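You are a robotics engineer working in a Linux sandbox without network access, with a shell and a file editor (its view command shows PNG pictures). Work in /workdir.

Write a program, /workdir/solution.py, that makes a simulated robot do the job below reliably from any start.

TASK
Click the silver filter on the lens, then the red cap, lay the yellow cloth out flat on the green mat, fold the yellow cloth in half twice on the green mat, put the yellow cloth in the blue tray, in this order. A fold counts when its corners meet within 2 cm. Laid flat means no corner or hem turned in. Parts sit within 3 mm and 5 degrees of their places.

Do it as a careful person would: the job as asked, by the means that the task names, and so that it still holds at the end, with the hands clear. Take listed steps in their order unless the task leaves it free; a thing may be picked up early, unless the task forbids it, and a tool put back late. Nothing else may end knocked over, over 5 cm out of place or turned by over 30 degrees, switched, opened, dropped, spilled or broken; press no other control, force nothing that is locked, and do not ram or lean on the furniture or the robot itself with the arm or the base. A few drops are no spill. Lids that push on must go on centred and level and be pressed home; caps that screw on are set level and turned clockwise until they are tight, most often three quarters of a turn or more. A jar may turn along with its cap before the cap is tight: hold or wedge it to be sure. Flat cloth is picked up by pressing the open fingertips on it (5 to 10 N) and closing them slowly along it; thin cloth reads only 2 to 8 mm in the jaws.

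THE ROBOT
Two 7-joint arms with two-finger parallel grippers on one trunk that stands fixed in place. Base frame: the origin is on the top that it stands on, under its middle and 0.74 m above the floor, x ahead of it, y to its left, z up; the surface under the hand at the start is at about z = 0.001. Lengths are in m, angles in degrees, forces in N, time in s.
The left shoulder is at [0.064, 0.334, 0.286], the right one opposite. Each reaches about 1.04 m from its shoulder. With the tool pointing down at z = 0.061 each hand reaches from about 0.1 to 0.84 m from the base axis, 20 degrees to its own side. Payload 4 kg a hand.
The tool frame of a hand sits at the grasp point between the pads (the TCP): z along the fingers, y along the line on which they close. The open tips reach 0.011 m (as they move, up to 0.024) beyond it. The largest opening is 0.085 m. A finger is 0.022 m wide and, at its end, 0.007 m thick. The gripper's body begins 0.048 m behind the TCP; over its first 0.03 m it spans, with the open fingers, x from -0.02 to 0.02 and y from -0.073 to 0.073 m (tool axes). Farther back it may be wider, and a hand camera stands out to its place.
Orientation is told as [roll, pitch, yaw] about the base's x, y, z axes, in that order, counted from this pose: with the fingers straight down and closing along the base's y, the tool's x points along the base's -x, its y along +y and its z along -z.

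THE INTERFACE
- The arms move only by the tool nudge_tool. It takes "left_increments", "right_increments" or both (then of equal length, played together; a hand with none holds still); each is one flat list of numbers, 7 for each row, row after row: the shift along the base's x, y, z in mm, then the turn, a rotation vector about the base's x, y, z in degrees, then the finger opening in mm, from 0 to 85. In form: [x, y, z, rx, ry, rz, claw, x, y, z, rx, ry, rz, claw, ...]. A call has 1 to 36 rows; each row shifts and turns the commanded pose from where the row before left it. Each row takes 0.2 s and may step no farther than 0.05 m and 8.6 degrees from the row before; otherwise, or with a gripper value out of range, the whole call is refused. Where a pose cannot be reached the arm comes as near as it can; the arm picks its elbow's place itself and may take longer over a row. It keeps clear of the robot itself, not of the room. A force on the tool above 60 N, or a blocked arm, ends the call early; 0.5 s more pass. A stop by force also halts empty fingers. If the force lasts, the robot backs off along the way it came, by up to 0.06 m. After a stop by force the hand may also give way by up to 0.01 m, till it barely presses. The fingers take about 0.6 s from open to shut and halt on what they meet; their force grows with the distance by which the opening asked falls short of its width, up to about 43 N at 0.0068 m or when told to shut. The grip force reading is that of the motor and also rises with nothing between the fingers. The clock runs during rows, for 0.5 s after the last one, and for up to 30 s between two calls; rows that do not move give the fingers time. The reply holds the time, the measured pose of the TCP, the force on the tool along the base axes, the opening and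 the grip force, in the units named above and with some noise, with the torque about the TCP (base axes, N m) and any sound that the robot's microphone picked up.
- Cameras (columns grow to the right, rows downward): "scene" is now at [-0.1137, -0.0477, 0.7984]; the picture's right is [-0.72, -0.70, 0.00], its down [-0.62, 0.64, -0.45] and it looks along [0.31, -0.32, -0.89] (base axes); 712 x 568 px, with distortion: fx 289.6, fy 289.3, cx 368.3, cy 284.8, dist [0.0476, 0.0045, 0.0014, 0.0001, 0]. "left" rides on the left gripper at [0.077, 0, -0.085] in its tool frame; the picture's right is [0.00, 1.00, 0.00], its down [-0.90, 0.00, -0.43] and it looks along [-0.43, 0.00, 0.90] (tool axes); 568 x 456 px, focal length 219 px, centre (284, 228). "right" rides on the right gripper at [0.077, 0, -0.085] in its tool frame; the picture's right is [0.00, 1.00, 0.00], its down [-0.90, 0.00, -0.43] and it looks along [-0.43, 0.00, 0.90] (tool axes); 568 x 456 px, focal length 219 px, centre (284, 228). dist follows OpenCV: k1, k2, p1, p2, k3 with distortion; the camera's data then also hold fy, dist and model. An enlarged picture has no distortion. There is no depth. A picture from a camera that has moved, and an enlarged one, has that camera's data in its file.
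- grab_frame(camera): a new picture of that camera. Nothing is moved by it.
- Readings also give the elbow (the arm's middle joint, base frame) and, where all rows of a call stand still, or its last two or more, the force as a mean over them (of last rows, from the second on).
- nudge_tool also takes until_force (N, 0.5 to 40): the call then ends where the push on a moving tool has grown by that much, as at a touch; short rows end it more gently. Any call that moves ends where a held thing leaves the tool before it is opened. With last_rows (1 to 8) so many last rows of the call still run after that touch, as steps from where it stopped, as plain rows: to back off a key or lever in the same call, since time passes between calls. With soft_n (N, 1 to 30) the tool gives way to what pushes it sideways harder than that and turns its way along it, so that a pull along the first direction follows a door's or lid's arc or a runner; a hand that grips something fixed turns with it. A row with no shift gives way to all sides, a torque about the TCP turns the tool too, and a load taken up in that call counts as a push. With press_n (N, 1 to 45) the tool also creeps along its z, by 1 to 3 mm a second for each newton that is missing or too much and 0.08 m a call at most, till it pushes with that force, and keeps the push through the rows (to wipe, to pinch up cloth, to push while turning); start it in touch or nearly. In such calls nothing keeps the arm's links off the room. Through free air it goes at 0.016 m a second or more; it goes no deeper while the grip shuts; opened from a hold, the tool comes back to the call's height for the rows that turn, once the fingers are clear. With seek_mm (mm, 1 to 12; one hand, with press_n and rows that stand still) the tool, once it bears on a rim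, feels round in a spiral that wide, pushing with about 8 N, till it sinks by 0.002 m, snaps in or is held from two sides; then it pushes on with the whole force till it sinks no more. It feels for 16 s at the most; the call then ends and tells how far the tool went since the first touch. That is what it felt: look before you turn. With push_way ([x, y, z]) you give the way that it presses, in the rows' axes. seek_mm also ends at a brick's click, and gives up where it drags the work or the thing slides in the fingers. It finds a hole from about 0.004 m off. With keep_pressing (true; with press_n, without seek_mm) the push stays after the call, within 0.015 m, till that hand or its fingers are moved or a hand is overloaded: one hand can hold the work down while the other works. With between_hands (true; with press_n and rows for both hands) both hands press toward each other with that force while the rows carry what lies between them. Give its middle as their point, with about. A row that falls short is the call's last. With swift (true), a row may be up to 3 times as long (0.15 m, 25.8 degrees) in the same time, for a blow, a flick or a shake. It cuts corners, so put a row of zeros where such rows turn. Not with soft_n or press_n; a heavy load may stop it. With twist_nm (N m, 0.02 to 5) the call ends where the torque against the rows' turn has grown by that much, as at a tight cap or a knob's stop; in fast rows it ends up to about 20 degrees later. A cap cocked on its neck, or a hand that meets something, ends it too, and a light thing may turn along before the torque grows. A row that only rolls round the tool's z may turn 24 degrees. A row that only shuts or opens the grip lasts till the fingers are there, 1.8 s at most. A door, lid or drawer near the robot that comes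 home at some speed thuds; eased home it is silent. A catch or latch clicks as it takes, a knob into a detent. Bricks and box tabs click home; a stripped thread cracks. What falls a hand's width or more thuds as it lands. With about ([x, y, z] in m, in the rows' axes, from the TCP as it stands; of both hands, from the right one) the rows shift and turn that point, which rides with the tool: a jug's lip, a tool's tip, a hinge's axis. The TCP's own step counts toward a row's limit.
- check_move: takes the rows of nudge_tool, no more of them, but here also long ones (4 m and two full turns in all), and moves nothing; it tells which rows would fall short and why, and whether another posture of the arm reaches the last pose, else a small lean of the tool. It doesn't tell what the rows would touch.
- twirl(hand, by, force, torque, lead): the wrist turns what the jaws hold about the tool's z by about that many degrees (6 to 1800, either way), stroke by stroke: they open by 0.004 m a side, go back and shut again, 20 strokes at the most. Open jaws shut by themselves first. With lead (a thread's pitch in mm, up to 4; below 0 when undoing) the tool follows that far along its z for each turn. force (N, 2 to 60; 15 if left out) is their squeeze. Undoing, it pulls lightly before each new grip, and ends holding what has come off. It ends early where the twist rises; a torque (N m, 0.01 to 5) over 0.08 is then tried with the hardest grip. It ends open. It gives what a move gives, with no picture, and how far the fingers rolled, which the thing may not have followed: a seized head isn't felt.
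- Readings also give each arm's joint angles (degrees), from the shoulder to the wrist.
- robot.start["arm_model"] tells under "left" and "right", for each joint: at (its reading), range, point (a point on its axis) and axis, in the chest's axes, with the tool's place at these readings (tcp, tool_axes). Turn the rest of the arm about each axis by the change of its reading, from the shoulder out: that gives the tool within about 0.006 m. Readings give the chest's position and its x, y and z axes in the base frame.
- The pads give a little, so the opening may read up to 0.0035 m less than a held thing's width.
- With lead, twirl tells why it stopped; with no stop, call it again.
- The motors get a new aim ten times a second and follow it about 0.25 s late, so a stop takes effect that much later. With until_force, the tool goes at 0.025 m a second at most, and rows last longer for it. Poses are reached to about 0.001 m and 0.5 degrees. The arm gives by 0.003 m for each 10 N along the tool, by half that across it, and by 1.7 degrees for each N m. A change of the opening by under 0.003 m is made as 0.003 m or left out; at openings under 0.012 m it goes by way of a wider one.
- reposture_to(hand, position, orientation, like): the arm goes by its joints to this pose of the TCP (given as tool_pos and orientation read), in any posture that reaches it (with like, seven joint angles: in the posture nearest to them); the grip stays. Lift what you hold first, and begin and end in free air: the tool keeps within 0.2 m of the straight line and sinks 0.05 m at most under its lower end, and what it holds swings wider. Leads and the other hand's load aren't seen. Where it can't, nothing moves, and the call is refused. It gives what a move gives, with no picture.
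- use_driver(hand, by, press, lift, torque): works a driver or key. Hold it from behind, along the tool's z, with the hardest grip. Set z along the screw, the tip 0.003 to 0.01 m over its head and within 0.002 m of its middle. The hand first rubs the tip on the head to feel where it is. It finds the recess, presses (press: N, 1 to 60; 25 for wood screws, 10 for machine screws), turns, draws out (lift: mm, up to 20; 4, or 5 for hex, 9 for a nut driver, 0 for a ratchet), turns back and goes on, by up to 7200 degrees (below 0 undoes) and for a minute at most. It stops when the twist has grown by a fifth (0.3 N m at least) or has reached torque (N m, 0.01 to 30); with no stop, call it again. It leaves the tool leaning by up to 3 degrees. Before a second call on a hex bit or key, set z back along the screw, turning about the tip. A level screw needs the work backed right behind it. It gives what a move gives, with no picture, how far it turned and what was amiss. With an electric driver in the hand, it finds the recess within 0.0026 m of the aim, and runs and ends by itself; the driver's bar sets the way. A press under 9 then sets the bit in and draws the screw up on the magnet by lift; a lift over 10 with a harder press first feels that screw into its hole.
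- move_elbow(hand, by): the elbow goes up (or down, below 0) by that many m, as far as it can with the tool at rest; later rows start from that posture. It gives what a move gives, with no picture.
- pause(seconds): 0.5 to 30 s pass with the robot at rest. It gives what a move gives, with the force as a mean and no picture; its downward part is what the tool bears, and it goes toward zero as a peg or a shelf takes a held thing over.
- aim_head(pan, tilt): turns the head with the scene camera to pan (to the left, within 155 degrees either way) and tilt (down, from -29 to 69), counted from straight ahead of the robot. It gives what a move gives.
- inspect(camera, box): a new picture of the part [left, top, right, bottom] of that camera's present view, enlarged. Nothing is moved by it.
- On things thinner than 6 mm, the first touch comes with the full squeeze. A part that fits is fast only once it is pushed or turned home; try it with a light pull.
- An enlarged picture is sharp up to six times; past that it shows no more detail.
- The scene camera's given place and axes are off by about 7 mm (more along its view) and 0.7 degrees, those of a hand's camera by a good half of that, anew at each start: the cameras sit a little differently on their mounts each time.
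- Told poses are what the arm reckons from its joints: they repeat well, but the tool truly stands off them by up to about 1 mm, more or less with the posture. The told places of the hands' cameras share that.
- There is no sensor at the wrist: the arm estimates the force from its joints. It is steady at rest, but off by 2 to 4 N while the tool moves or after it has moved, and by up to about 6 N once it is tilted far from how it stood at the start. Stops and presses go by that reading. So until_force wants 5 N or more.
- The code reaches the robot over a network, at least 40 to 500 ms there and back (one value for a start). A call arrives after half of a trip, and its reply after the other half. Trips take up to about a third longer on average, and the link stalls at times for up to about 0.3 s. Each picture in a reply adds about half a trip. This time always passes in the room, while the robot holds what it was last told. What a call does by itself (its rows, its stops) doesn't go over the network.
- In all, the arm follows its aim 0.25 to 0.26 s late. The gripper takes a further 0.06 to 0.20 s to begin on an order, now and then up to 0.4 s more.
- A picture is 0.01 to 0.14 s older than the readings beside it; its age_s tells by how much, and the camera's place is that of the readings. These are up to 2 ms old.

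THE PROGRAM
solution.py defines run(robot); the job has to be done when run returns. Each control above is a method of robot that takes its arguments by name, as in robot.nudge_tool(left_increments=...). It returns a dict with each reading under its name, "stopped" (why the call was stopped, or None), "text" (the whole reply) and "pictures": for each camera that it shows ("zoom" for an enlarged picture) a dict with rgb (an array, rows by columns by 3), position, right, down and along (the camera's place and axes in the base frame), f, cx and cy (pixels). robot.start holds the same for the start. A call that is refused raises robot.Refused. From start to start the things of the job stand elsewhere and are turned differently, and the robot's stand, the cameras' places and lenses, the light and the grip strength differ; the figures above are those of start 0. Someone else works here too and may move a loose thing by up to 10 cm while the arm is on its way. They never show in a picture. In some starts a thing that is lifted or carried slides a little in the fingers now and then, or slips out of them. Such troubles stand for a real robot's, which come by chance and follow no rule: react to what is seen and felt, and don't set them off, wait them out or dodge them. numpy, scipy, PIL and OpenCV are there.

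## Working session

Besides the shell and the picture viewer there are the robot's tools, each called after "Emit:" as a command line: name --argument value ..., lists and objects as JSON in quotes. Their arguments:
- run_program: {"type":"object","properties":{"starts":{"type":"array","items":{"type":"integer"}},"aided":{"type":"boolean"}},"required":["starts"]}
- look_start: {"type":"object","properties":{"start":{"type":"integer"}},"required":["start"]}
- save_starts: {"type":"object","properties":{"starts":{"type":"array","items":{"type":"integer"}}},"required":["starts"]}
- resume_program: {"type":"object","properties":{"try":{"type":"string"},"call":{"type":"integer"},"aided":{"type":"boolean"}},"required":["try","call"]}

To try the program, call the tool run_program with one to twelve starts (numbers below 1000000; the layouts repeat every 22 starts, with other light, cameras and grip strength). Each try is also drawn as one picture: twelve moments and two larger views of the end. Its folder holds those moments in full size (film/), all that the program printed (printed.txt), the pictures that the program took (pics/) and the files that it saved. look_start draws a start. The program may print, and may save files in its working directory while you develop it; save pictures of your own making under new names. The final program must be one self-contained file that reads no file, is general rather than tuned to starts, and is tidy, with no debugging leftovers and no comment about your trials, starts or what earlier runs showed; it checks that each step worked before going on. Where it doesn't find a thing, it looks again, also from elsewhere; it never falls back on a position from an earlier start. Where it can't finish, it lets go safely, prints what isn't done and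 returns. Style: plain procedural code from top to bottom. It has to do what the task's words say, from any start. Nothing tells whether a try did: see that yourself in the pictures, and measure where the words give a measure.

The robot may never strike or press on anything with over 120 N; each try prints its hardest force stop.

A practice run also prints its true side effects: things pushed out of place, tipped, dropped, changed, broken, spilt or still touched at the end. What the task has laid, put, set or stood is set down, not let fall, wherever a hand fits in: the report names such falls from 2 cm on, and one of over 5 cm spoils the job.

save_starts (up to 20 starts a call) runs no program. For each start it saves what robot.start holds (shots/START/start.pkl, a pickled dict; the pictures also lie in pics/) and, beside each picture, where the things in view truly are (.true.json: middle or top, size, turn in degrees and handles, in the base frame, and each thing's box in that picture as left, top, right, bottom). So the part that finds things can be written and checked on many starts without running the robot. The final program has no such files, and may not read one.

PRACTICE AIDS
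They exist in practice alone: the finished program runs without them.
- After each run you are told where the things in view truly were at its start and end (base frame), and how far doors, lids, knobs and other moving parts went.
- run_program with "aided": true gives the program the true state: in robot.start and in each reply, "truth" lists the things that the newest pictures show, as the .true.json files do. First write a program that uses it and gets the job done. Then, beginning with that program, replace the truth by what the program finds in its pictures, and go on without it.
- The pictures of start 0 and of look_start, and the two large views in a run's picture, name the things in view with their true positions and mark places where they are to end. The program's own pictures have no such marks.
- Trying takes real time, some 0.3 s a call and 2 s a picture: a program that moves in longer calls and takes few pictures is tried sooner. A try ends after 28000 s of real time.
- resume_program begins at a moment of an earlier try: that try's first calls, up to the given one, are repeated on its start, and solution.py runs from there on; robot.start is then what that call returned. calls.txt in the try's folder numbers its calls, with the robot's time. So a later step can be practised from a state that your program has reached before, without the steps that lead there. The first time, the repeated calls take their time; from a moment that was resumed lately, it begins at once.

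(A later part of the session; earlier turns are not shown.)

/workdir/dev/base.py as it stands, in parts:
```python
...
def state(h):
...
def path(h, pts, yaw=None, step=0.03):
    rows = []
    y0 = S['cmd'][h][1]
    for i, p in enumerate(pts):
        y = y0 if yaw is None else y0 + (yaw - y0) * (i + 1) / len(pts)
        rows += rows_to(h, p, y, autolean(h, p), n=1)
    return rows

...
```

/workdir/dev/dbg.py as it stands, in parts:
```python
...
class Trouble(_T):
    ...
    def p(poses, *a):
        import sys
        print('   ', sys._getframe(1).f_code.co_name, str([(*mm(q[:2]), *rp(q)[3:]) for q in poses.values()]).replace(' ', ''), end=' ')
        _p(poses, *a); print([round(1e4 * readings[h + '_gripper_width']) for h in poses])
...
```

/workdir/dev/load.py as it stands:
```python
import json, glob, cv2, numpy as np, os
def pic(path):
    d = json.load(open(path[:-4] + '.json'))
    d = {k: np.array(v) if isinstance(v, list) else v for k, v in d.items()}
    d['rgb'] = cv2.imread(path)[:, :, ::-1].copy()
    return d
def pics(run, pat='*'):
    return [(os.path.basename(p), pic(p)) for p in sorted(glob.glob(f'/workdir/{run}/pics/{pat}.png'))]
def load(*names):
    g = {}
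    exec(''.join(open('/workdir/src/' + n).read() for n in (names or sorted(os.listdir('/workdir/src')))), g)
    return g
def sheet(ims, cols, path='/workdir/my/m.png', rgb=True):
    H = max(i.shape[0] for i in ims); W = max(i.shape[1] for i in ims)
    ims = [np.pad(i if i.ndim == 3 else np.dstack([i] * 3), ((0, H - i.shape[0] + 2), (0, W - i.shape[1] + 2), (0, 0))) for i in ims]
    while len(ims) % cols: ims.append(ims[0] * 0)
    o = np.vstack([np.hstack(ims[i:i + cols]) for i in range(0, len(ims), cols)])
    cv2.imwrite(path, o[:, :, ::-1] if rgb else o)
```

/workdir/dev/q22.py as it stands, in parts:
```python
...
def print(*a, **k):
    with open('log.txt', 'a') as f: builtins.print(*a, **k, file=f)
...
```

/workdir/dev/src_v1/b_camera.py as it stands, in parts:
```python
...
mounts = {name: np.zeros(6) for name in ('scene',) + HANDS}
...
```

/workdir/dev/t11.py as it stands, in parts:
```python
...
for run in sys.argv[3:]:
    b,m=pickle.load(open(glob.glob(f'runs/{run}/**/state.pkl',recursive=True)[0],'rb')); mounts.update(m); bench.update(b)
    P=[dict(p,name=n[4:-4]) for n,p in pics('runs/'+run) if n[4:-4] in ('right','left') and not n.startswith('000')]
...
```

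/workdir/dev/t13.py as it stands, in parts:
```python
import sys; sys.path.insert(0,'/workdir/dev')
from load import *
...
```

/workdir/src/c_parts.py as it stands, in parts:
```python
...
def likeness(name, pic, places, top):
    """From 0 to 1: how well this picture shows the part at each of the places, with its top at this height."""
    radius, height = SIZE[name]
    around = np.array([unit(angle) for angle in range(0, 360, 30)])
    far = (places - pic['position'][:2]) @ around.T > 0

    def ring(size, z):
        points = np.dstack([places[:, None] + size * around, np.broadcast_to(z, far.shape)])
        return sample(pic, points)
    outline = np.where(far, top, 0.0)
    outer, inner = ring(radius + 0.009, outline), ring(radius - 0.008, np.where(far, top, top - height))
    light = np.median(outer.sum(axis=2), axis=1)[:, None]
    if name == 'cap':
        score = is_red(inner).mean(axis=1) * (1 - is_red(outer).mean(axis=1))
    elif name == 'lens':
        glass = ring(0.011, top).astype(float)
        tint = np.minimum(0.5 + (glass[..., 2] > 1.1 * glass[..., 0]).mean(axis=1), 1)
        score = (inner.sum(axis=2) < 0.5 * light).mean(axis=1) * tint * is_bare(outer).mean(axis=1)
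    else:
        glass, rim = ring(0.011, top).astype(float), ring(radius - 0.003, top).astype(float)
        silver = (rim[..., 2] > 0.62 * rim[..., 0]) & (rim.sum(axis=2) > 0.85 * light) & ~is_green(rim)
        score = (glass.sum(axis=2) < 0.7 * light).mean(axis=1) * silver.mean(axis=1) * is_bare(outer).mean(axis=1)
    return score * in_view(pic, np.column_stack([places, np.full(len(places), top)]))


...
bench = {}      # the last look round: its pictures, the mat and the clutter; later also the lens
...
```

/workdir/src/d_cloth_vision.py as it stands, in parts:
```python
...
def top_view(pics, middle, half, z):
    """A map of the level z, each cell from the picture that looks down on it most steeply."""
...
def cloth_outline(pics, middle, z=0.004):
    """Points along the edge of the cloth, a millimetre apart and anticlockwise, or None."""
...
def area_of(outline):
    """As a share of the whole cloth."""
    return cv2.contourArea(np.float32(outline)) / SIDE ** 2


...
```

```bash
cd /workdir; python3 dev/lg.py 102 | cut -c1-420; python3 dev/fs.py 102 2 | sed 's/| l [^|]*//'; for s in 0 1 2 4 6 8 10 11 12 13 16 21; do echo -n "$s: "; grep -E "^ *fold " runs/102_start$s/log.txt | sed 's/.*\] \[/[/' | tr '\n' ' ' | cut -c1-60 | tr '\n' ' '; grep -E "see_cloth.*a0.5[0-9]" runs/102_start$s/log.txt | head -1| sed 's/.*(a/a/'; done
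```

```text
0| {TROUBLE 82 the fingers missed the filter } f#58 c#74 #83:0.44 D #105:0.84 L #126:1.02 F #167:0.53<12/18> F #208:0.26<27/27> I {685 lies_in_tray True} end<22/33>
1| f#37 c#53 #61:0.43 D #83:0.81 L #105:1.01 F #146:0.52<9/12> F #187:0.26<9/11> I {664 lies_in_tray True} end<11/14>
2| f#32 c#47 #55:0.44 D #77:0.80 L #99:1.00 F #140:0.54<21/21> F #181:0.27<19/23> I {623 lies_in_tray True} end<20/25>
4| {TROUBLE 84 the fingers missed the filter } f#58 c#78 #86:0.42 D #108:0.79 D #130:0.79 L #152:0.99 F #193:0.50<44/46> F #234:0.28<52/55> D !{left  out of reach, approached as far as arm can: row 3 (row 3: arm would meet other arm} #256:0.28<259/259> D :0.33 {LIMIT} end<>
6| f#37 c#53 #62:0.43 D #84:0.72 D #106:0.58 Dmrmr #136:0.84 L #159:1.00 F #200:0.53<17/20> F #241:0.26<16/20> I {845 lies_in_tray True} end<15/18>
8| {TROUBLE 79 the fingers missed the filter } f#58 c#74 #83:0.43 D #105:0.85 L #126:1.01 F #167:0.52<13/16> D #189:0.23<349/349> D #211:0.32<352/352> D #233:0.33<342/342> D :0.32<348/348> {LIMIT} end<348/348>
10| f#32 !{heard: thud', ' 10 (right ): held thing left tool} {TROUBLE 127 the cap has slipped or the lens has moved } c#77 #85:0.43 D #107:0.82 L #128:1.01 F #169:0.54<31/31> F #210:0.27<42/45> I {706 lies_in_tray True} end<32/32>
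11| f#32 c#47 #55:0.42 D #77:0.77 L #99:0.99 F #140:0.52<10/16> F #181:0.26<13/14> I {594 lies_in_tray True} end<19/22>
12| f#32 c#53 #62:0.43 D {TROUBLE 179 the cloth has slipped from the fingers } #80:0.42 D #102:0.67 Dmr #128:0.84 L #149:0.98 F #190:0.52<6/14> F #231:0.27<17/18> I {730 lies_in_tray True} end<17/19>
13| f#32 {TROUBLE 110 the fingers missed the cap } c#73 #81:0.43 D #103:0.82 L #124:1.00 F #165:0.53<8/15> F #206:0.27<25/25> I {648 lies_in_tray True} end<29/29>
16| {TROUBLE 84 the fingers missed the filter } f#58 c#74 #85:0.43 D #107:0.87 L #128:1.02 F #169:0.52<3/9> F #210:0.26<14/15> I {683 lies_in_tray True} end<13/13>
21| f#32 c#47 #57:0.44 Dml !{5 (left ): held thing left tool} {TROUBLE 180 the cloth has slipped from the fingers } #82:0.41 D #105:0.32<400/400> DTROUBLE319theclothhasbeenmoved[([0.11,-0.16,0.067,211,-18,-11],0.0485,0.1),([0.145,0.138,0 #121:0.32<400/400> D #144:0.31<362/362> D #167:0.32<382/382> D #190:0.37 D :0.37 {LIMIT} end<>
0  hand -34 seen 1,1 | r 0,0,3 -1,5,13 6,24,13 -11,7,29 | s -3,-2,3 -4,2,10 4,24,5 0,4,19 
1  hand -22 seen 12,8 | r 0,0,5 4,2,7 4,2,10 0,12,21 | s -1,0,5 3,2,6 4,1,8 -3,7,13 
2  hand -24 seen 11,0 | r 0,0,3 3,-5,7 6,-1,7 -13,17,24 | s -2,0,3 2,-6,6 5,-1,6 -8,9,20 
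4  hand -41 seen -6,-35 | r -6,-42,14 0,0,3 -42,-32,27 -8,-34,18 | s -8,-47,9 0,0,3 -34,-39,20 -10,-38,11 
6  hand -34 seen 1,0 | r 0,0,4 -1,15,15 -3,0,11 -22,14,27 | s 0,0,4 -1,15,13 -2,0,10 -6,11,20 
10 hand -14 seen 20,18 | r 0,0,3 10,10,5 13,4,5 -5,44,25 | s -1,0,3 9,9,5 10,0,6 21,35,18 
11 hand -27 seen 9,10 | r -1,0,3 2,2,8 8,4,15 -6,5,25 | s -1,0,3 1,2,8 6,2,11 -7,0,15 
12 hand -26 seen 8,7 | r 0,0,4 1,2,10 2,0,21 -10,5,24 | s 0,-3,4 1,-3,5 9,-11,5 16,-1,11 
13 hand -35 seen 0,0 | r 0,0,3 1,3,5 22,4,9 -1,16,26 | s 0,-2,3 1,0,5 24,-5,5 3,3,11 
16 hand -29 seen 6,3 | r 0,0,4 0,0,6 3,0,16 -10,-1,22 | s 0,0,4 1,0,7 4,0,13 -10,-4,14 
0: [61, 37] [41, 75]  a0.533,[180,359,181,354],(0.51,[[301,-547,3],[312,-552,17],[298,-198,8],[300,-194,3]]))
1: [24, 27] [37, 71]  a0.529,[168,360,164,361],(0.51,[[304,-566,5],[311,-572,14],[304,-218,11],[304,-213,3]]))
2: [27, 24] [41, 68]  a0.542,[171,360,184,354],(0.52,[[306,-568,3],[307,-578,14],[278,-225,9],[297,-216,3]]))
4: [77, 80] [51, 64]  a0.502,[186,341,177,347],(0.49,[[287,-559,16],[331,-566,3],[317,-213,3],[319,-214,7]]))
6: [29, 29] [32, 96]  a0.589,[296,299,203,311],(0.57,[[412,-456,7],[173,-491,4],[168,-204,5],[317,-171,3]]))
8: [28, 28]  a0.529,[178,328,148,352],(0.5,[[314,-528,5],[305,-534,18],[324,-184,12],[333,-174,3]]))
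10: [29, 26] [61, 67]  a0.544,[178,365,187,339],(0.53,[[308,-523,3],[321,-529,14],[274,-186,9],[298,-166,3]]))
11: [27, 48] [68, 65]  a0.522,[174,355,178,350],(0.51,[[307,-573,3],[315,-579,16],[301,-225,11],[300,-221,3]]))
12: [28, 41] [56, 71]  a0.525,[174,357,177,352],(0.51,[[305,-516,4],[311,-519,17],[302,-165,13],[302,-162,3]]))
13: [27, 35] [35, 35]  a0.530,[174,360,177,349],(0.51,[[307,-551,3],[315,-554,16],[293,-203,12],[298,-199,3]]))
16: [31, 39] [62, 97]  a0.527,[173,359,177,353],(0.51,[[302,-553,4],[305,-554,13],[301,-204,8],[300,-203,3]]))
21: 
```

```bash
cd /workdir && for s in 0 4 8 16 13; do grep -m1 -B1 "TROUBLE" runs/102_start$s/log.txt | cut -c1-150; done; cat > dev/fs1.py <<'P'
import sys,glob,re,ast,numpy as np
# fold 1: upper minus lower corner (x, y, z) at both ends, per stage
for R in sorted(glob.glob('/workdir/runs/%s_*'%sys.argv[1]),key=lambda r:int(r.split('start')[1])):
    L=[l.strip() for l in open(R+'/log.txt')]
    for i,l in enumerate(L):
        if not l.startswith('HANDS'): continue
        hr,hl,er,el,way=map(np.array,ast.literal_eval(l.split()[1]))
        if abs(way[1])>700: continue
        st=[]
        for m in L[i-1:]:
            q=re.match(r'TRUE (\w+) (\[\S+)',m) or re.search(r'(see_cloth).*,(\[\[.*\]\])\)\)',m)
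            if q: st.append((q[1],np.array(ast.literal_eval(q[2]))))
            if 'see_cloth' in m: break
        ref=st[0][1]; print(R.split('start')[1].ljust(2),end='')
        for h,e in ((hr,er),(hl,el)):
            a,b=np.argsort(np.linalg.norm(ref[:,:2]-e,axis=1))[:2]
            f=lambda v:','.join('%d'%x for x in v)
            print(' || h',f(h-ref[a,:2]),'e',f(e-ref[a,:2]),' '.join(n[0]+' '+f([*(C[b]-C[a])[:2],C[b,2]]) for n,C in st),end='')
        print()
P
python3 dev/fs1.py 102; python3 dev/fs1.py 101; python3 dev/t7.py 8 0.33 102_start21 102_start8 102_start4
```

```text
  TROUBLE 82 the fingers missed the filter [([0.258,-0.093,0.001,360,0,0],0.068,0.1),([0.33,0.28,0.33,90,0,0],0.0853,0.1)]
  TROUBLE 84 the fingers missed the filter [([0.328,-0.087,0.002,375,-4,-1],0.0678,0.1),([0.33,0.28,0.33,90,0,0],0.0851,0.0)]
  TROUBLE 79 the fingers missed the filter [([0.175,-0.077,0.001,360,0,0],0.0679,0.0),([0.33,0.28,0.329,90,0,0],0.0851,0.0)]
  TROUBLE 84 the fingers missed the filter [([0.238,-0.059,0.002,105,0,0],0.0679,0.1),([0.33,0.28,0.33,90,0,0],0.085,0.1)]
  88 click_on filter #32
  TROUBLE 110 the fingers missed the cap [([0.119,-0.019,0.003,180,-8,0],0.0685,0.1),([0.33,0.28,0.33,90,0,0],0.0853,0.0)]
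0  || h 32,36 e 6,-3 l 41,0,13 r 15,2,31 s 11,-5,17 || h 30,-52 e 1,2 l 39,-6,12 r 2,-6,15 s -2,-4,8
1  || h 30,35 e 3,0 l 47,0,11 r 23,-3,28 s 7,-6,14 || h 28,-52 e -1,-2 l 39,-12,10 r 7,-8,18 s 0,-5,11
2  || h 23,32 e -5,-3 l 35,-3,13 r 7,-7,20 s 1,-10,14 || h 29,-51 e 1,0 l 35,-8,10 r -18,-13,13 s -19,-9,9
4  || h 28,44 e 3,3 l 25,0,17 r -3,5,27 s -44,7,16 || h 33,-57 e 3,-2 l 60,-35,33 r 0,-7,10 s 2,-1,7
6  || h 25,39 e 0,0 l 39,10,21 r 19,4,23 s 17,2,16 || h 33,-52 e 2,-1 l 24,-10,11 r 21,-12,26 s -11,-8,15
8  || h 21,30 e -9,-7 l 30,-6,15 r 11,-7,23 s -9,-6,18 || h 25,-57 e -1,0 l 28,-13,15 r 13,-12,26 s -9,-10,12
10 || h 30,38 e 4,-2 l 49,3,12 r 22,-3,23 s 13,-6,14 || h 28,-57 e -2,-3 l 29,-17,8 r -8,-19,18 s -24,-20,9
11 || h 31,35 e 4,-2 l 43,-1,14 r 15,-3,23 s 8,-6,16 || h 30,-51 e 1,-1 l 34,-7,15 r 7,-7,19 s 1,-4,11
12 || h 29,35 e 2,1 l 40,-3,16 r 16,-4,24 s 6,-3,17 || h 23,-50 e -6,-1 l 34,-9,12 r 3,-8,26 s 0,-3,13
13 || h 27,39 e 1,-1 l 40,2,13 r 17,-1,23 s 8,-3,16 || h 29,-50 e 0,2 l 26,-5,13 r -2,-9,18 s -5,-4,12
16 || h 30,35 e 2,1 l 38,1,15 r 12,0,20 s 3,-1,13 || h 31,-47 e 3,2 l 39,-5,13 r 4,-4,16 s 1,-1,8
1  || h 33,45 e 2,0 l 48,6,12 r 18,2,24 s 12,0,16 || h 30,-48 e 2,-1 l 38,-6,14 r 12,-4,21 s 7,0,12
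2  || h 18,41 e -10,-9 l 41,9,8 r 2,-6,23 s -1,-5,14 || h 32,-49 e -1,-2 l 35,-5,14 r -2,-7,17 s -6,-4,12
4  || h 30,43 e 0,0 l 40,6,14 r 8,3,21 s 0,1,15 || h 34,-44 e 4,-1 l 35,0,15 r 1,-1,18 s -1,2,12
5  || h 27,41 e -4,-1 l 22,-1,16 r -8,5,19 s -23,7,7 || h 24,-44 e -5,0 l 7,-27,11 r 3,0,6 s -1,6,3
6  || h 19,42 e -11,-5 l 31,6,16 r 7,4,24 s 0,1,14 || h 33,-45 e 4,1 l 38,-1,13 r 8,-1,19 s 3,2,12
8  || h 31,47 e 1,-1 l 41,10,14 r 13,9,22 s 4,7,16 || h 35,-44 e 4,2 l 47,1,12 r 9,3,17 s 10,5,8
11 || h 32,42 e 2,1 l 41,5,13 r 9,3,20 s 3,2,13 || h 33,-42 e 2,-1 l 38,2,14 r 1,1,16 s -2,2,10
13 || h 29,45 e 0,0 l 39,6,15 r 2,3,18 s -4,1,14 || h 31,-42 e -1,0 l 35,2,14 r 8,1,18 s 4,5,10
16 || h 31,42 e 1,-1 l 38,7,14 r 7,5,19 s 0,4,13 || h 33,-41 e 2,2 l 37,4,12 r 15,3,19 s 5,4,12
```

View /workdir/my/m.png

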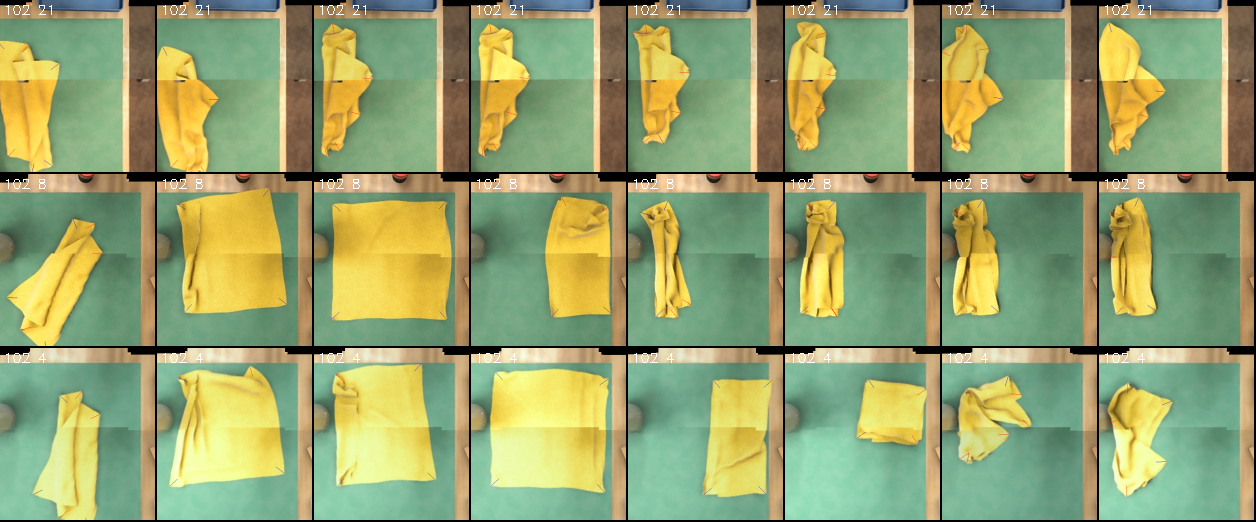

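```bash
cd /workdir && awk '/^def fold/,/^# ----.*tray/' dev/e_cloth_v2.py | tail -32; sed -n '/^def iron/,/^def fold/p' dev/e_cloth_v2.py | head; for r in 094 095 096 097 098; do echo $r; cut -c1-140 runs/${r}_start0/printed.txt | grep TRUE | sed 's/ //g' | sed 's/0\.//g'| tail -6; done
```

```text
    inset = 0.05 if times == 1 else 0.02
    spots = {hand: hem_spot(outline, held[hand] + inset * along[hand], way, times) for hand in HANDS}
    cost, poses = plan_pinches(spots, 0, [{hand: [*(spots[hand][0] + 0.15 * way), 0.012, 0] for hand in HANDS}])
    if cost > 40:
        raise Trouble("the cloth's corners are out of reach")
    pinch(poses, dict.fromkeys(HANDS, way), bite(times) + 8, times)

    def targets(expected, within):
        return {hand: see_corner(hand, expected[hand], way - along[hand], within) for hand in HANDS}

    # Lifted straight up, the cloth draws its other end along, into easy reach.
    middle, half, yaws = held_line()
    back = 0.025 if times == 2 else np.clip(bench['far'] + 0.014 - middle[0], 0, 0.15)
    carry([abreast(middle - back * way, 0.23 + 0.005 * times, half, yaws)], 0.02)
    ends = targets({hand: held[hand] + (0.205 - back) * way for hand in HANDS}, 0.06)
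    carry([abreast(sum(ends.values()) / 2 - 0.175 * way, 0.13, half, yaws)], 0.02)
    ends = targets(ends, 0.04)
    middle, half = sum(ends.values()) / 2, direction(ends['left'] - ends['right']) * length(half)
    landing, hem, stack = -24 - 4 * times, 6 * times, MAT_Z + 0.002 * times

    def stroke(half, steps):
        return [abreast(middle + ahead / 1000 * way, stack + z / 1000, half, yaws, *width) for ahead, z, *width in steps]

    carry(stroke(half, [(landing - 100, 107), (landing, 7)]))
    # The rear finger sweeps the standing hem flat; corners that it has left out get a stroke of their own.
    guide(stroke(half, [(landing + 4, 6, 12), (landing + 12, 6, 24), (hem + 6, 5, 24), (hem + 11, 1, 24), (hem + 11, 30, 24)]), 0.009)
    corners = half + (inset - 0.013) * direction(half)
    guide(stroke(corners, [(-33, 40, 24), (-33, 40, 6), (-33, 6, 6), (-8, 5, 6), (-3, 1, 6), (-3, 30, 6)]), 0.009)
    clear_hands()


# ---------------------------------------------------------------- into the tray
094
095
TRUEbefore[[295,-378,3],[285,-373,5],[287,-384,16],[293,-366,22]]26
TRUEironed[[294,-377,3],[284,-373,3],[285,-400,6],[280,-372,15]]28
TRUEbefore[[294,-377,3],[284,-373,3],[285,-400,6],[280,-372,15]]28
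TRUEironed[[294,-377,3],[284,-373,3],[287,-400,6],[282,-371,16]]28
096
TRUElanded[[284,-367,3],[277,-365,12],[285,-317,27],[290,-325,20]]26
097
TRUElanded[[288,-368,3],[279,-366,11],[286,-320,24],[294,-326,17]]26
098
TRUEreleased[[295,-376,3],[284,-370,4],[286,-390,11],[294,-371,27]]27
TRUEstroked[[295,-376,3],[284,-371,4],[286,-391,11],[291,-367,26]]27
TRUEpatted[[295,-376,3],[284,-371,4],[286,-391,9],[290,-367,26]]27
TRUEstroked[[294,-375,3],[284,-370,4],[285,-391,9],[284,-367,21]]27
TRUEpatted[[294,-375,3],[284,-370,4],[285,-391,9],[282,-368,19]]27
TRUEdragged[[295,-387,3],[284,-382,5],[286,-402,11],[283,-384,19]]27
```

```bash
cd /workdir && for r in 102_start0 102_start1 102_start2 102_start4 102_start6 102_start8 102_start10 102_start11 101_start5; do echo -n "$r "; grep -E "see_cloth.*a(1\.|0\.9[7-9])" -A1 runs/$r/log.txt | tail -2 | sed 's/.*(a/a/; s/fold//' | tr -d ' \n'; echo; done; cat > dev/t14.py <<'P'
import sys; sys.path.insert(0,'/workdir/dev')
from load import *
import pickle
g=load(); globals().update(g)
# far hem of the flat cloth, and the strip after fold 1
ims=[]
for run in sys.argv[3:]:
    b,m=pickle.load(open(glob.glob(f'runs/{run}/**/state.pkl',recursive=True)[0],'rb')); mounts.update(m); bench.update(b)
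    P=[dict(p,name=n[4:-4]) for n,p in pics('runs/'+run) if n[4:-4] in ('right','left') and not n.startswith('000')]
    P=[p for p in P if p['position'][2]>0.3 and abs(p['position'][0]-0.3)<0.02]
    last=None
    for a,c in zip(P,P[1:]):
        if abs(a['position'][1]-b['lane']-0.125)<0.02 and abs(c['position'][1]-b['lane']+0.095)<0.02:
            O=cloth_outline([a,c],(0.3,b['lane']))
            if O is None: continue
            v=top_view([a,c],O.mean(0),0.2,0.004)[1].astype(np.uint8)[::-1].copy()
            if last is not None and 0.45<area_of(O)<0.58:
                v=np.hstack([last[:,290:],v[:,90:310]])
                v=cv2.resize(v,None,fx=float(sys.argv[2]),fy=float(sys.argv[2]),interpolation=cv2.INTER_AREA)
                cv2.putText(v,run[:3]+' '+run[9:],(3,14),0,0.45,(255,255,255)); ims.append(v); break
            last=v if area_of(O)>0.95 else None
sheet(ims,int(sys.argv[1]))
P
python3 dev/t14.py 4 0.95 102_start2 102_start10 102_start4 102_start8 102_start6 101_start5 102_start0 102_start16
```

```text
102_start0 a1.022,[345,355,349,346],(0.98,[[127,-546,3],[470,-537,5],[465,-191,7],[117,-199,3]]))[(436,-500,271,0,0),(435,-235,271,0,0)][61,37]
102_start1 a1.014,[345,353,343,352],(0.98,[[115,-565,6],[462,-557,7],[458,-213,3],[114,-212,3]]))[(433,-516,271,0,0),(430,-252,271,0,0)][24,27]
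102_start2 a1.006,[347,355,341,350],(0.98,[[121,-562,11],[467,-556,6],[460,-211,3],[118,-213,3]]))[(435,-518,270,0,0),(430,-253,270,0,0)][27,24]
102_start4 a0.991,[342,342,341,342],(0.97,[[466,-545,3],[119,-532,3],[135,-189,3],[472,-208,13]]))[(428,-504,267,0,0),(443,-253,267,0,-3)][77,80]
102_start6 a1.008,[344,350,342,348],(0.99,[[122,-557,3],[470,-532,3],[459,-193,4],[115,-207,3]]))[(443,-495,273,0,0),(426,-236,273,0,0)][29,29]
102_start8 a1.016,[344,354,345,351],(0.99,[[123,-545,15],[462,-537,6],[464,-192,6],[118,-196,3]]))[(431,-500,271,0,0),(430,-236,271,0,0)][28,28]
102_start10 a1.017,[344,352,342,356],(0.98,[[118,-517,3],[465,-503,5],[458,-160,3],[114,-161,3]]))[(433,-461,271,0,0),(430,-199,271,0,0)][29,26]
102_start11 a0.996,[347,352,346,349],(0.97,[[117,-568,5],[465,-562,6],[462,-215,5],[112,-218,3]]))[(434,-522,270,0,0),(429,-260,270,0,-3)][27,48]
101_start5 a1.030,[349,350,355,346],(0.98,[[467,-534,3],[119,-530,5],[119,-185,8],[468,-191,14]]))[(427,-495,269,0,0),(433,-235,269,0,0)][24,24]
```

View /workdir/my/m.png

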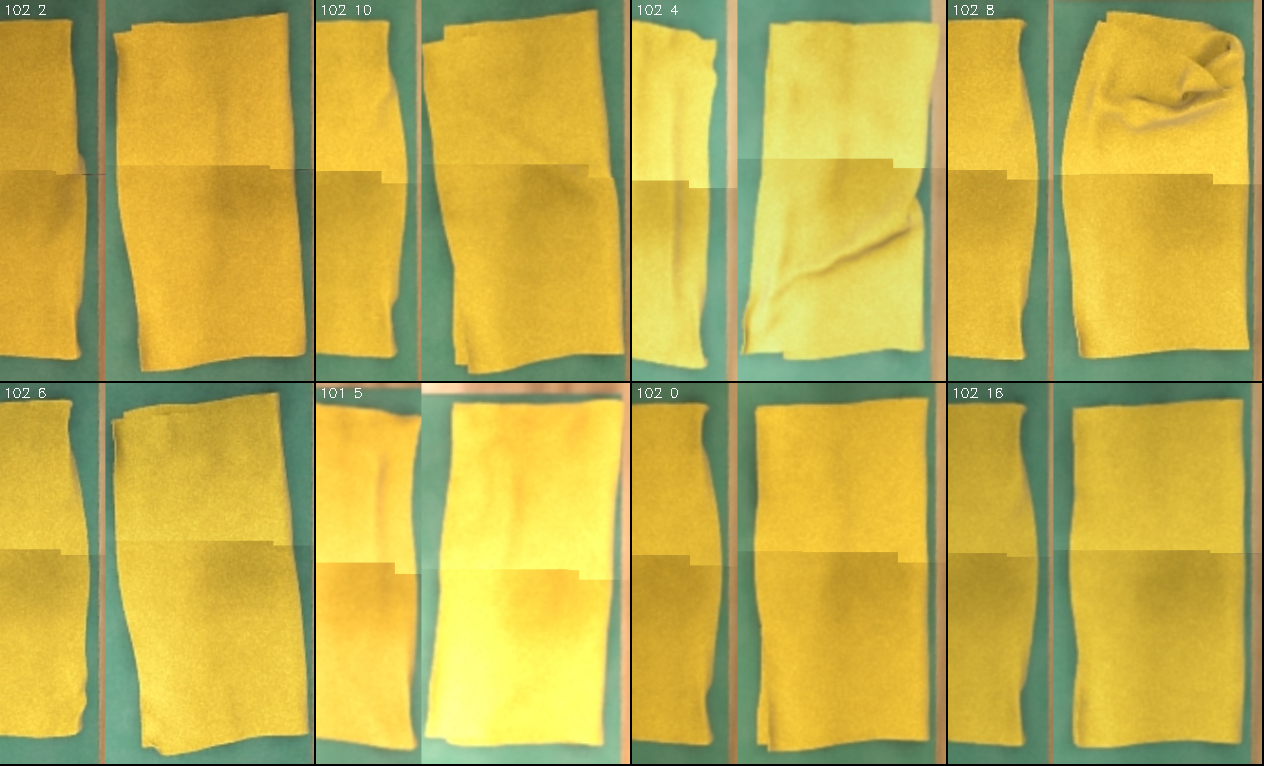

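```bash
cd /workdir; wc -l src/*; cat src/a_motion.py
```

```text
  182 src/a_motion.py
  182 src/b_camera.py
  328 src/c_parts.py
  161 src/d_cloth_vision.py
  372 src/e_cloth.py
   65 src/f_main.py
 1290 total
"""Click the filter and the cap on the lens, lay the cloth flat, fold it twice and put it in the tray.

A hand's pose is [x, y, z, yaw, lean x, lean y]: the place of the shut fingertips, the turn about the
vertical (0: closing along y) and the way that the fingers lean from straight down, in degrees.
"""
from itertools import permutations, product

import cv2
import numpy as np
from scipy.optimize import least_squares
from scipy.spatial import cKDTree
from scipy.spatial.transform import Rotation

HANDS = ('right', 'left')
FOOT = {'right': np.array([0.06, -0.33]), 'left': np.array([0.06, 0.33])}
SHOULDER_Z, UPPER_ARM, FOREARM, WRIST_TO_TIP, TCP_TO_TIP = 0.286, 0.421, 0.314, 0.334, 0.024
DOWN = np.diag([-1.0, 1.0, -1.0])
UP = np.array([0.0, 0.0, 1.0])

robot = None
readings = {}
opening = {}


class Trouble(Exception):
    """A step went wrong."""


# ---------------------------------------------------------------- geometry

def unit(degrees):
    return np.array([np.cos(np.radians(degrees)), np.sin(np.radians(degrees))])


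def heading(v):
    return float(np.degrees(np.arctan2(v[1], v[0])))


def length(v):
    return float(np.linalg.norm(v))


def direction(v):
    return np.asarray(v, float) / max(length(v), 1e-9)


def wrapped(degrees):
    return (degrees + 180) % 360 - 180


def other(hand):
    return HANDS[1 - HANDS.index(hand)]


def tool_axes(pose):
    lean, spin = (cv2.Rodrigues(np.radians(turn))[0] for turn in ([pose[5], -pose[4], 0.0], [0.0, 0.0, pose[3]]))
    return lean @ spin @ DOWN


def shifted(pose, xy=(0, 0), z=0.0):
    return pose + [xy[0], xy[1], z, 0, 0, 0]


def at_height(pose, z):
    return shifted(pose, z=z - pose[2])


def tip_shortfall(width):
    """How much higher the fingertips stand at this opening (mm) than when shut, in m."""
    return 0.057 * (0.9947 - np.sqrt(1 - ((width / 2 - 5.86) / 57) ** 2))


# ---------------------------------------------------------------- the arms

def arm_points(hand, pose):
    """Shoulder, elbow and wrist for this pose with the elbow up, and by how much it overtaxes the joints."""
    fingers = tool_axes(pose)[:, 2]
    shoulder = np.array([*FOOT[hand], SHOULDER_Z])
    wrist = pose[:3] - WRIST_TO_TIP * fingers
    span = length(wrist - shoulder)
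    along = (wrist - shoulder) / span
    reach = np.clip((UPPER_ARM ** 2 - FOREARM ** 2 + span ** 2) / (2 * span), 0, UPPER_ARM)
    elbow = shoulder + reach * along + np.sqrt(UPPER_ARM ** 2 - reach ** 2) * direction(UP - along[2] * along)
    bend = np.degrees(np.arccos(np.clip(direction(wrist - elbow) @ fingers, -1, 1)))
    spin = pose[3] - heading(along)
    excess = np.maximum([(0.254 - span) / 0.004, (span - 0.71) / 0.002, (bend - 108) / 2,
                         (0.17 - length((wrist - shoulder)[:2])) / 0.005, (abs(spin - 180) - 170) / 1.5], 0)
    return shoulder, elbow, wrist, excess


def azimuth(hand, pose):
    return heading(pose[:2] - WRIST_TO_TIP * tool_axes(pose)[:2, 2] - FOOT[hand])


def wound(hand, pose):
    """The same pose with its yaw counted within the travel of the last joint."""
    pose = np.array(pose, float)
    pose[3] -= 360 * np.floor((pose[3] - azimuth(hand, pose)) / 360)
    return pose


def where(hand):
    axes = Rotation.from_euler('xyz', readings[hand + '_orientation'], degrees=True).as_matrix() @ DOWN
    fingers = axes[:, 2]
    lean = direction(fingers[:2]) * np.degrees(np.arccos(np.clip(-fingers[2], -1, 1)))
    pose = np.array([*(np.array(readings[hand + '_tool_pos']) + TCP_TO_TIP * fingers), 0, *lean])
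    spin = tool_axes(pose).T @ axes
    last_joint = readings[hand + '_joint angles'][6] * (1 if hand == 'right' else -1)
    about = azimuth(hand, pose) + 180 + last_joint
    pose[3] = about + wrapped(heading([spin[1, 1], spin[0, 1]]) - about)
    return pose


def note(reply):
    readings.update(reply)
    return reply


def rows_through(ways, step, turn=8.0):
    """Rows that take the hands in step through their lists of poses; a seventh number sets the opening."""
    last = {hand: where(hand) for hand in ways}
    grip = dict(opening)
    rows = {hand: [] for hand in ways}
    for goals in zip(*ways.values()):
        count = 1
        for hand, goal in zip(ways, goals):
            change = goal[:6] - last[hand]
            swing = np.hypot(change[3], 1.2 * length(change[4:]))
            count = max(count, np.ceil(length(change[:3]) / step), np.ceil(swing / turn))
        for hand, goal in zip(ways, goals):
            grip[hand] = goal[6] if len(goal) > 6 else grip[hand]
            poses = np.linspace(last[hand], goal[:6], int(count) + 1)
            for a, b in zip(poses, poses[1:]):
                before, after = tool_axes(a), tool_axes(b)
                shift = b[:3] - a[:3] - TCP_TO_TIP * (after - before)[:, 2]
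                spin = Rotation.from_matrix(after @ before.T).as_rotvec(degrees=True)
                rows[hand].append([*(1000 * shift), *spin, grip[hand]])
            last[hand] = goal[:6]
    return rows


def increments(rows, first=0):
    return {hand + '_increments': [float(v) for row in rows[hand][first:first + 36] for v in row] for hand in rows}


def play(rows, **options):
    """Runs the rows; tells whether they all ran."""
    for first in range(0, len(next(iter(rows.values()))), 36):
        reply = note(robot.nudge_tool(**increments(rows, first), **options))
        for hand in rows:
            opening[hand] = rows[hand][first:first + 36][-1][6]
        if reply['stopped'] or 'out of reach' in reply['text']:
            return False
    return True


def move(ways, step=0.04, **options):
    return play(rows_through(ways, step), **options)


def gripping(pose, width):
    return np.append(pose[:6], width)


def elbow_up_joints(hand, pose):
    shoulder, elbow, wrist, _ = arm_points(hand, pose)
    turn = azimuth(hand, pose)
    upper, fore, fingers = (np.degrees(np.arctan2(v[:2] @ unit(turn), v[2])) % 360
                            for v in (elbow - shoulder, wrist - elbow, tool_axes(pose)[:, 2]))
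    sign = 1 if hand == 'right' else -1
    spin = np.clip(pose[3] - turn - 180, -172, 172)
    return [float(v) for v in (sign * turn, wrapped(upper), 0, wrapped(fore - upper), 0, fingers - fore, sign * spin)]


def swing(hand, pose):
    """Through free air to the pose, with the elbow up."""
    axes = tool_axes(pose)
    note(robot.reposture_to(hand=hand, position=[float(v) for v in pose[:3] - TCP_TO_TIP * axes[:, 2]],
                            orientation=[float(v) for v in Rotation.from_matrix(axes @ DOWN).as_euler('xyz', True)],
                            like=elbow_up_joints(hand, pose)))
    if length(readings[hand + '_elbow'] - arm_points(hand, pose)[1]) > 0.08:
        note(robot.move_elbow(hand=hand, by=0.3))
```

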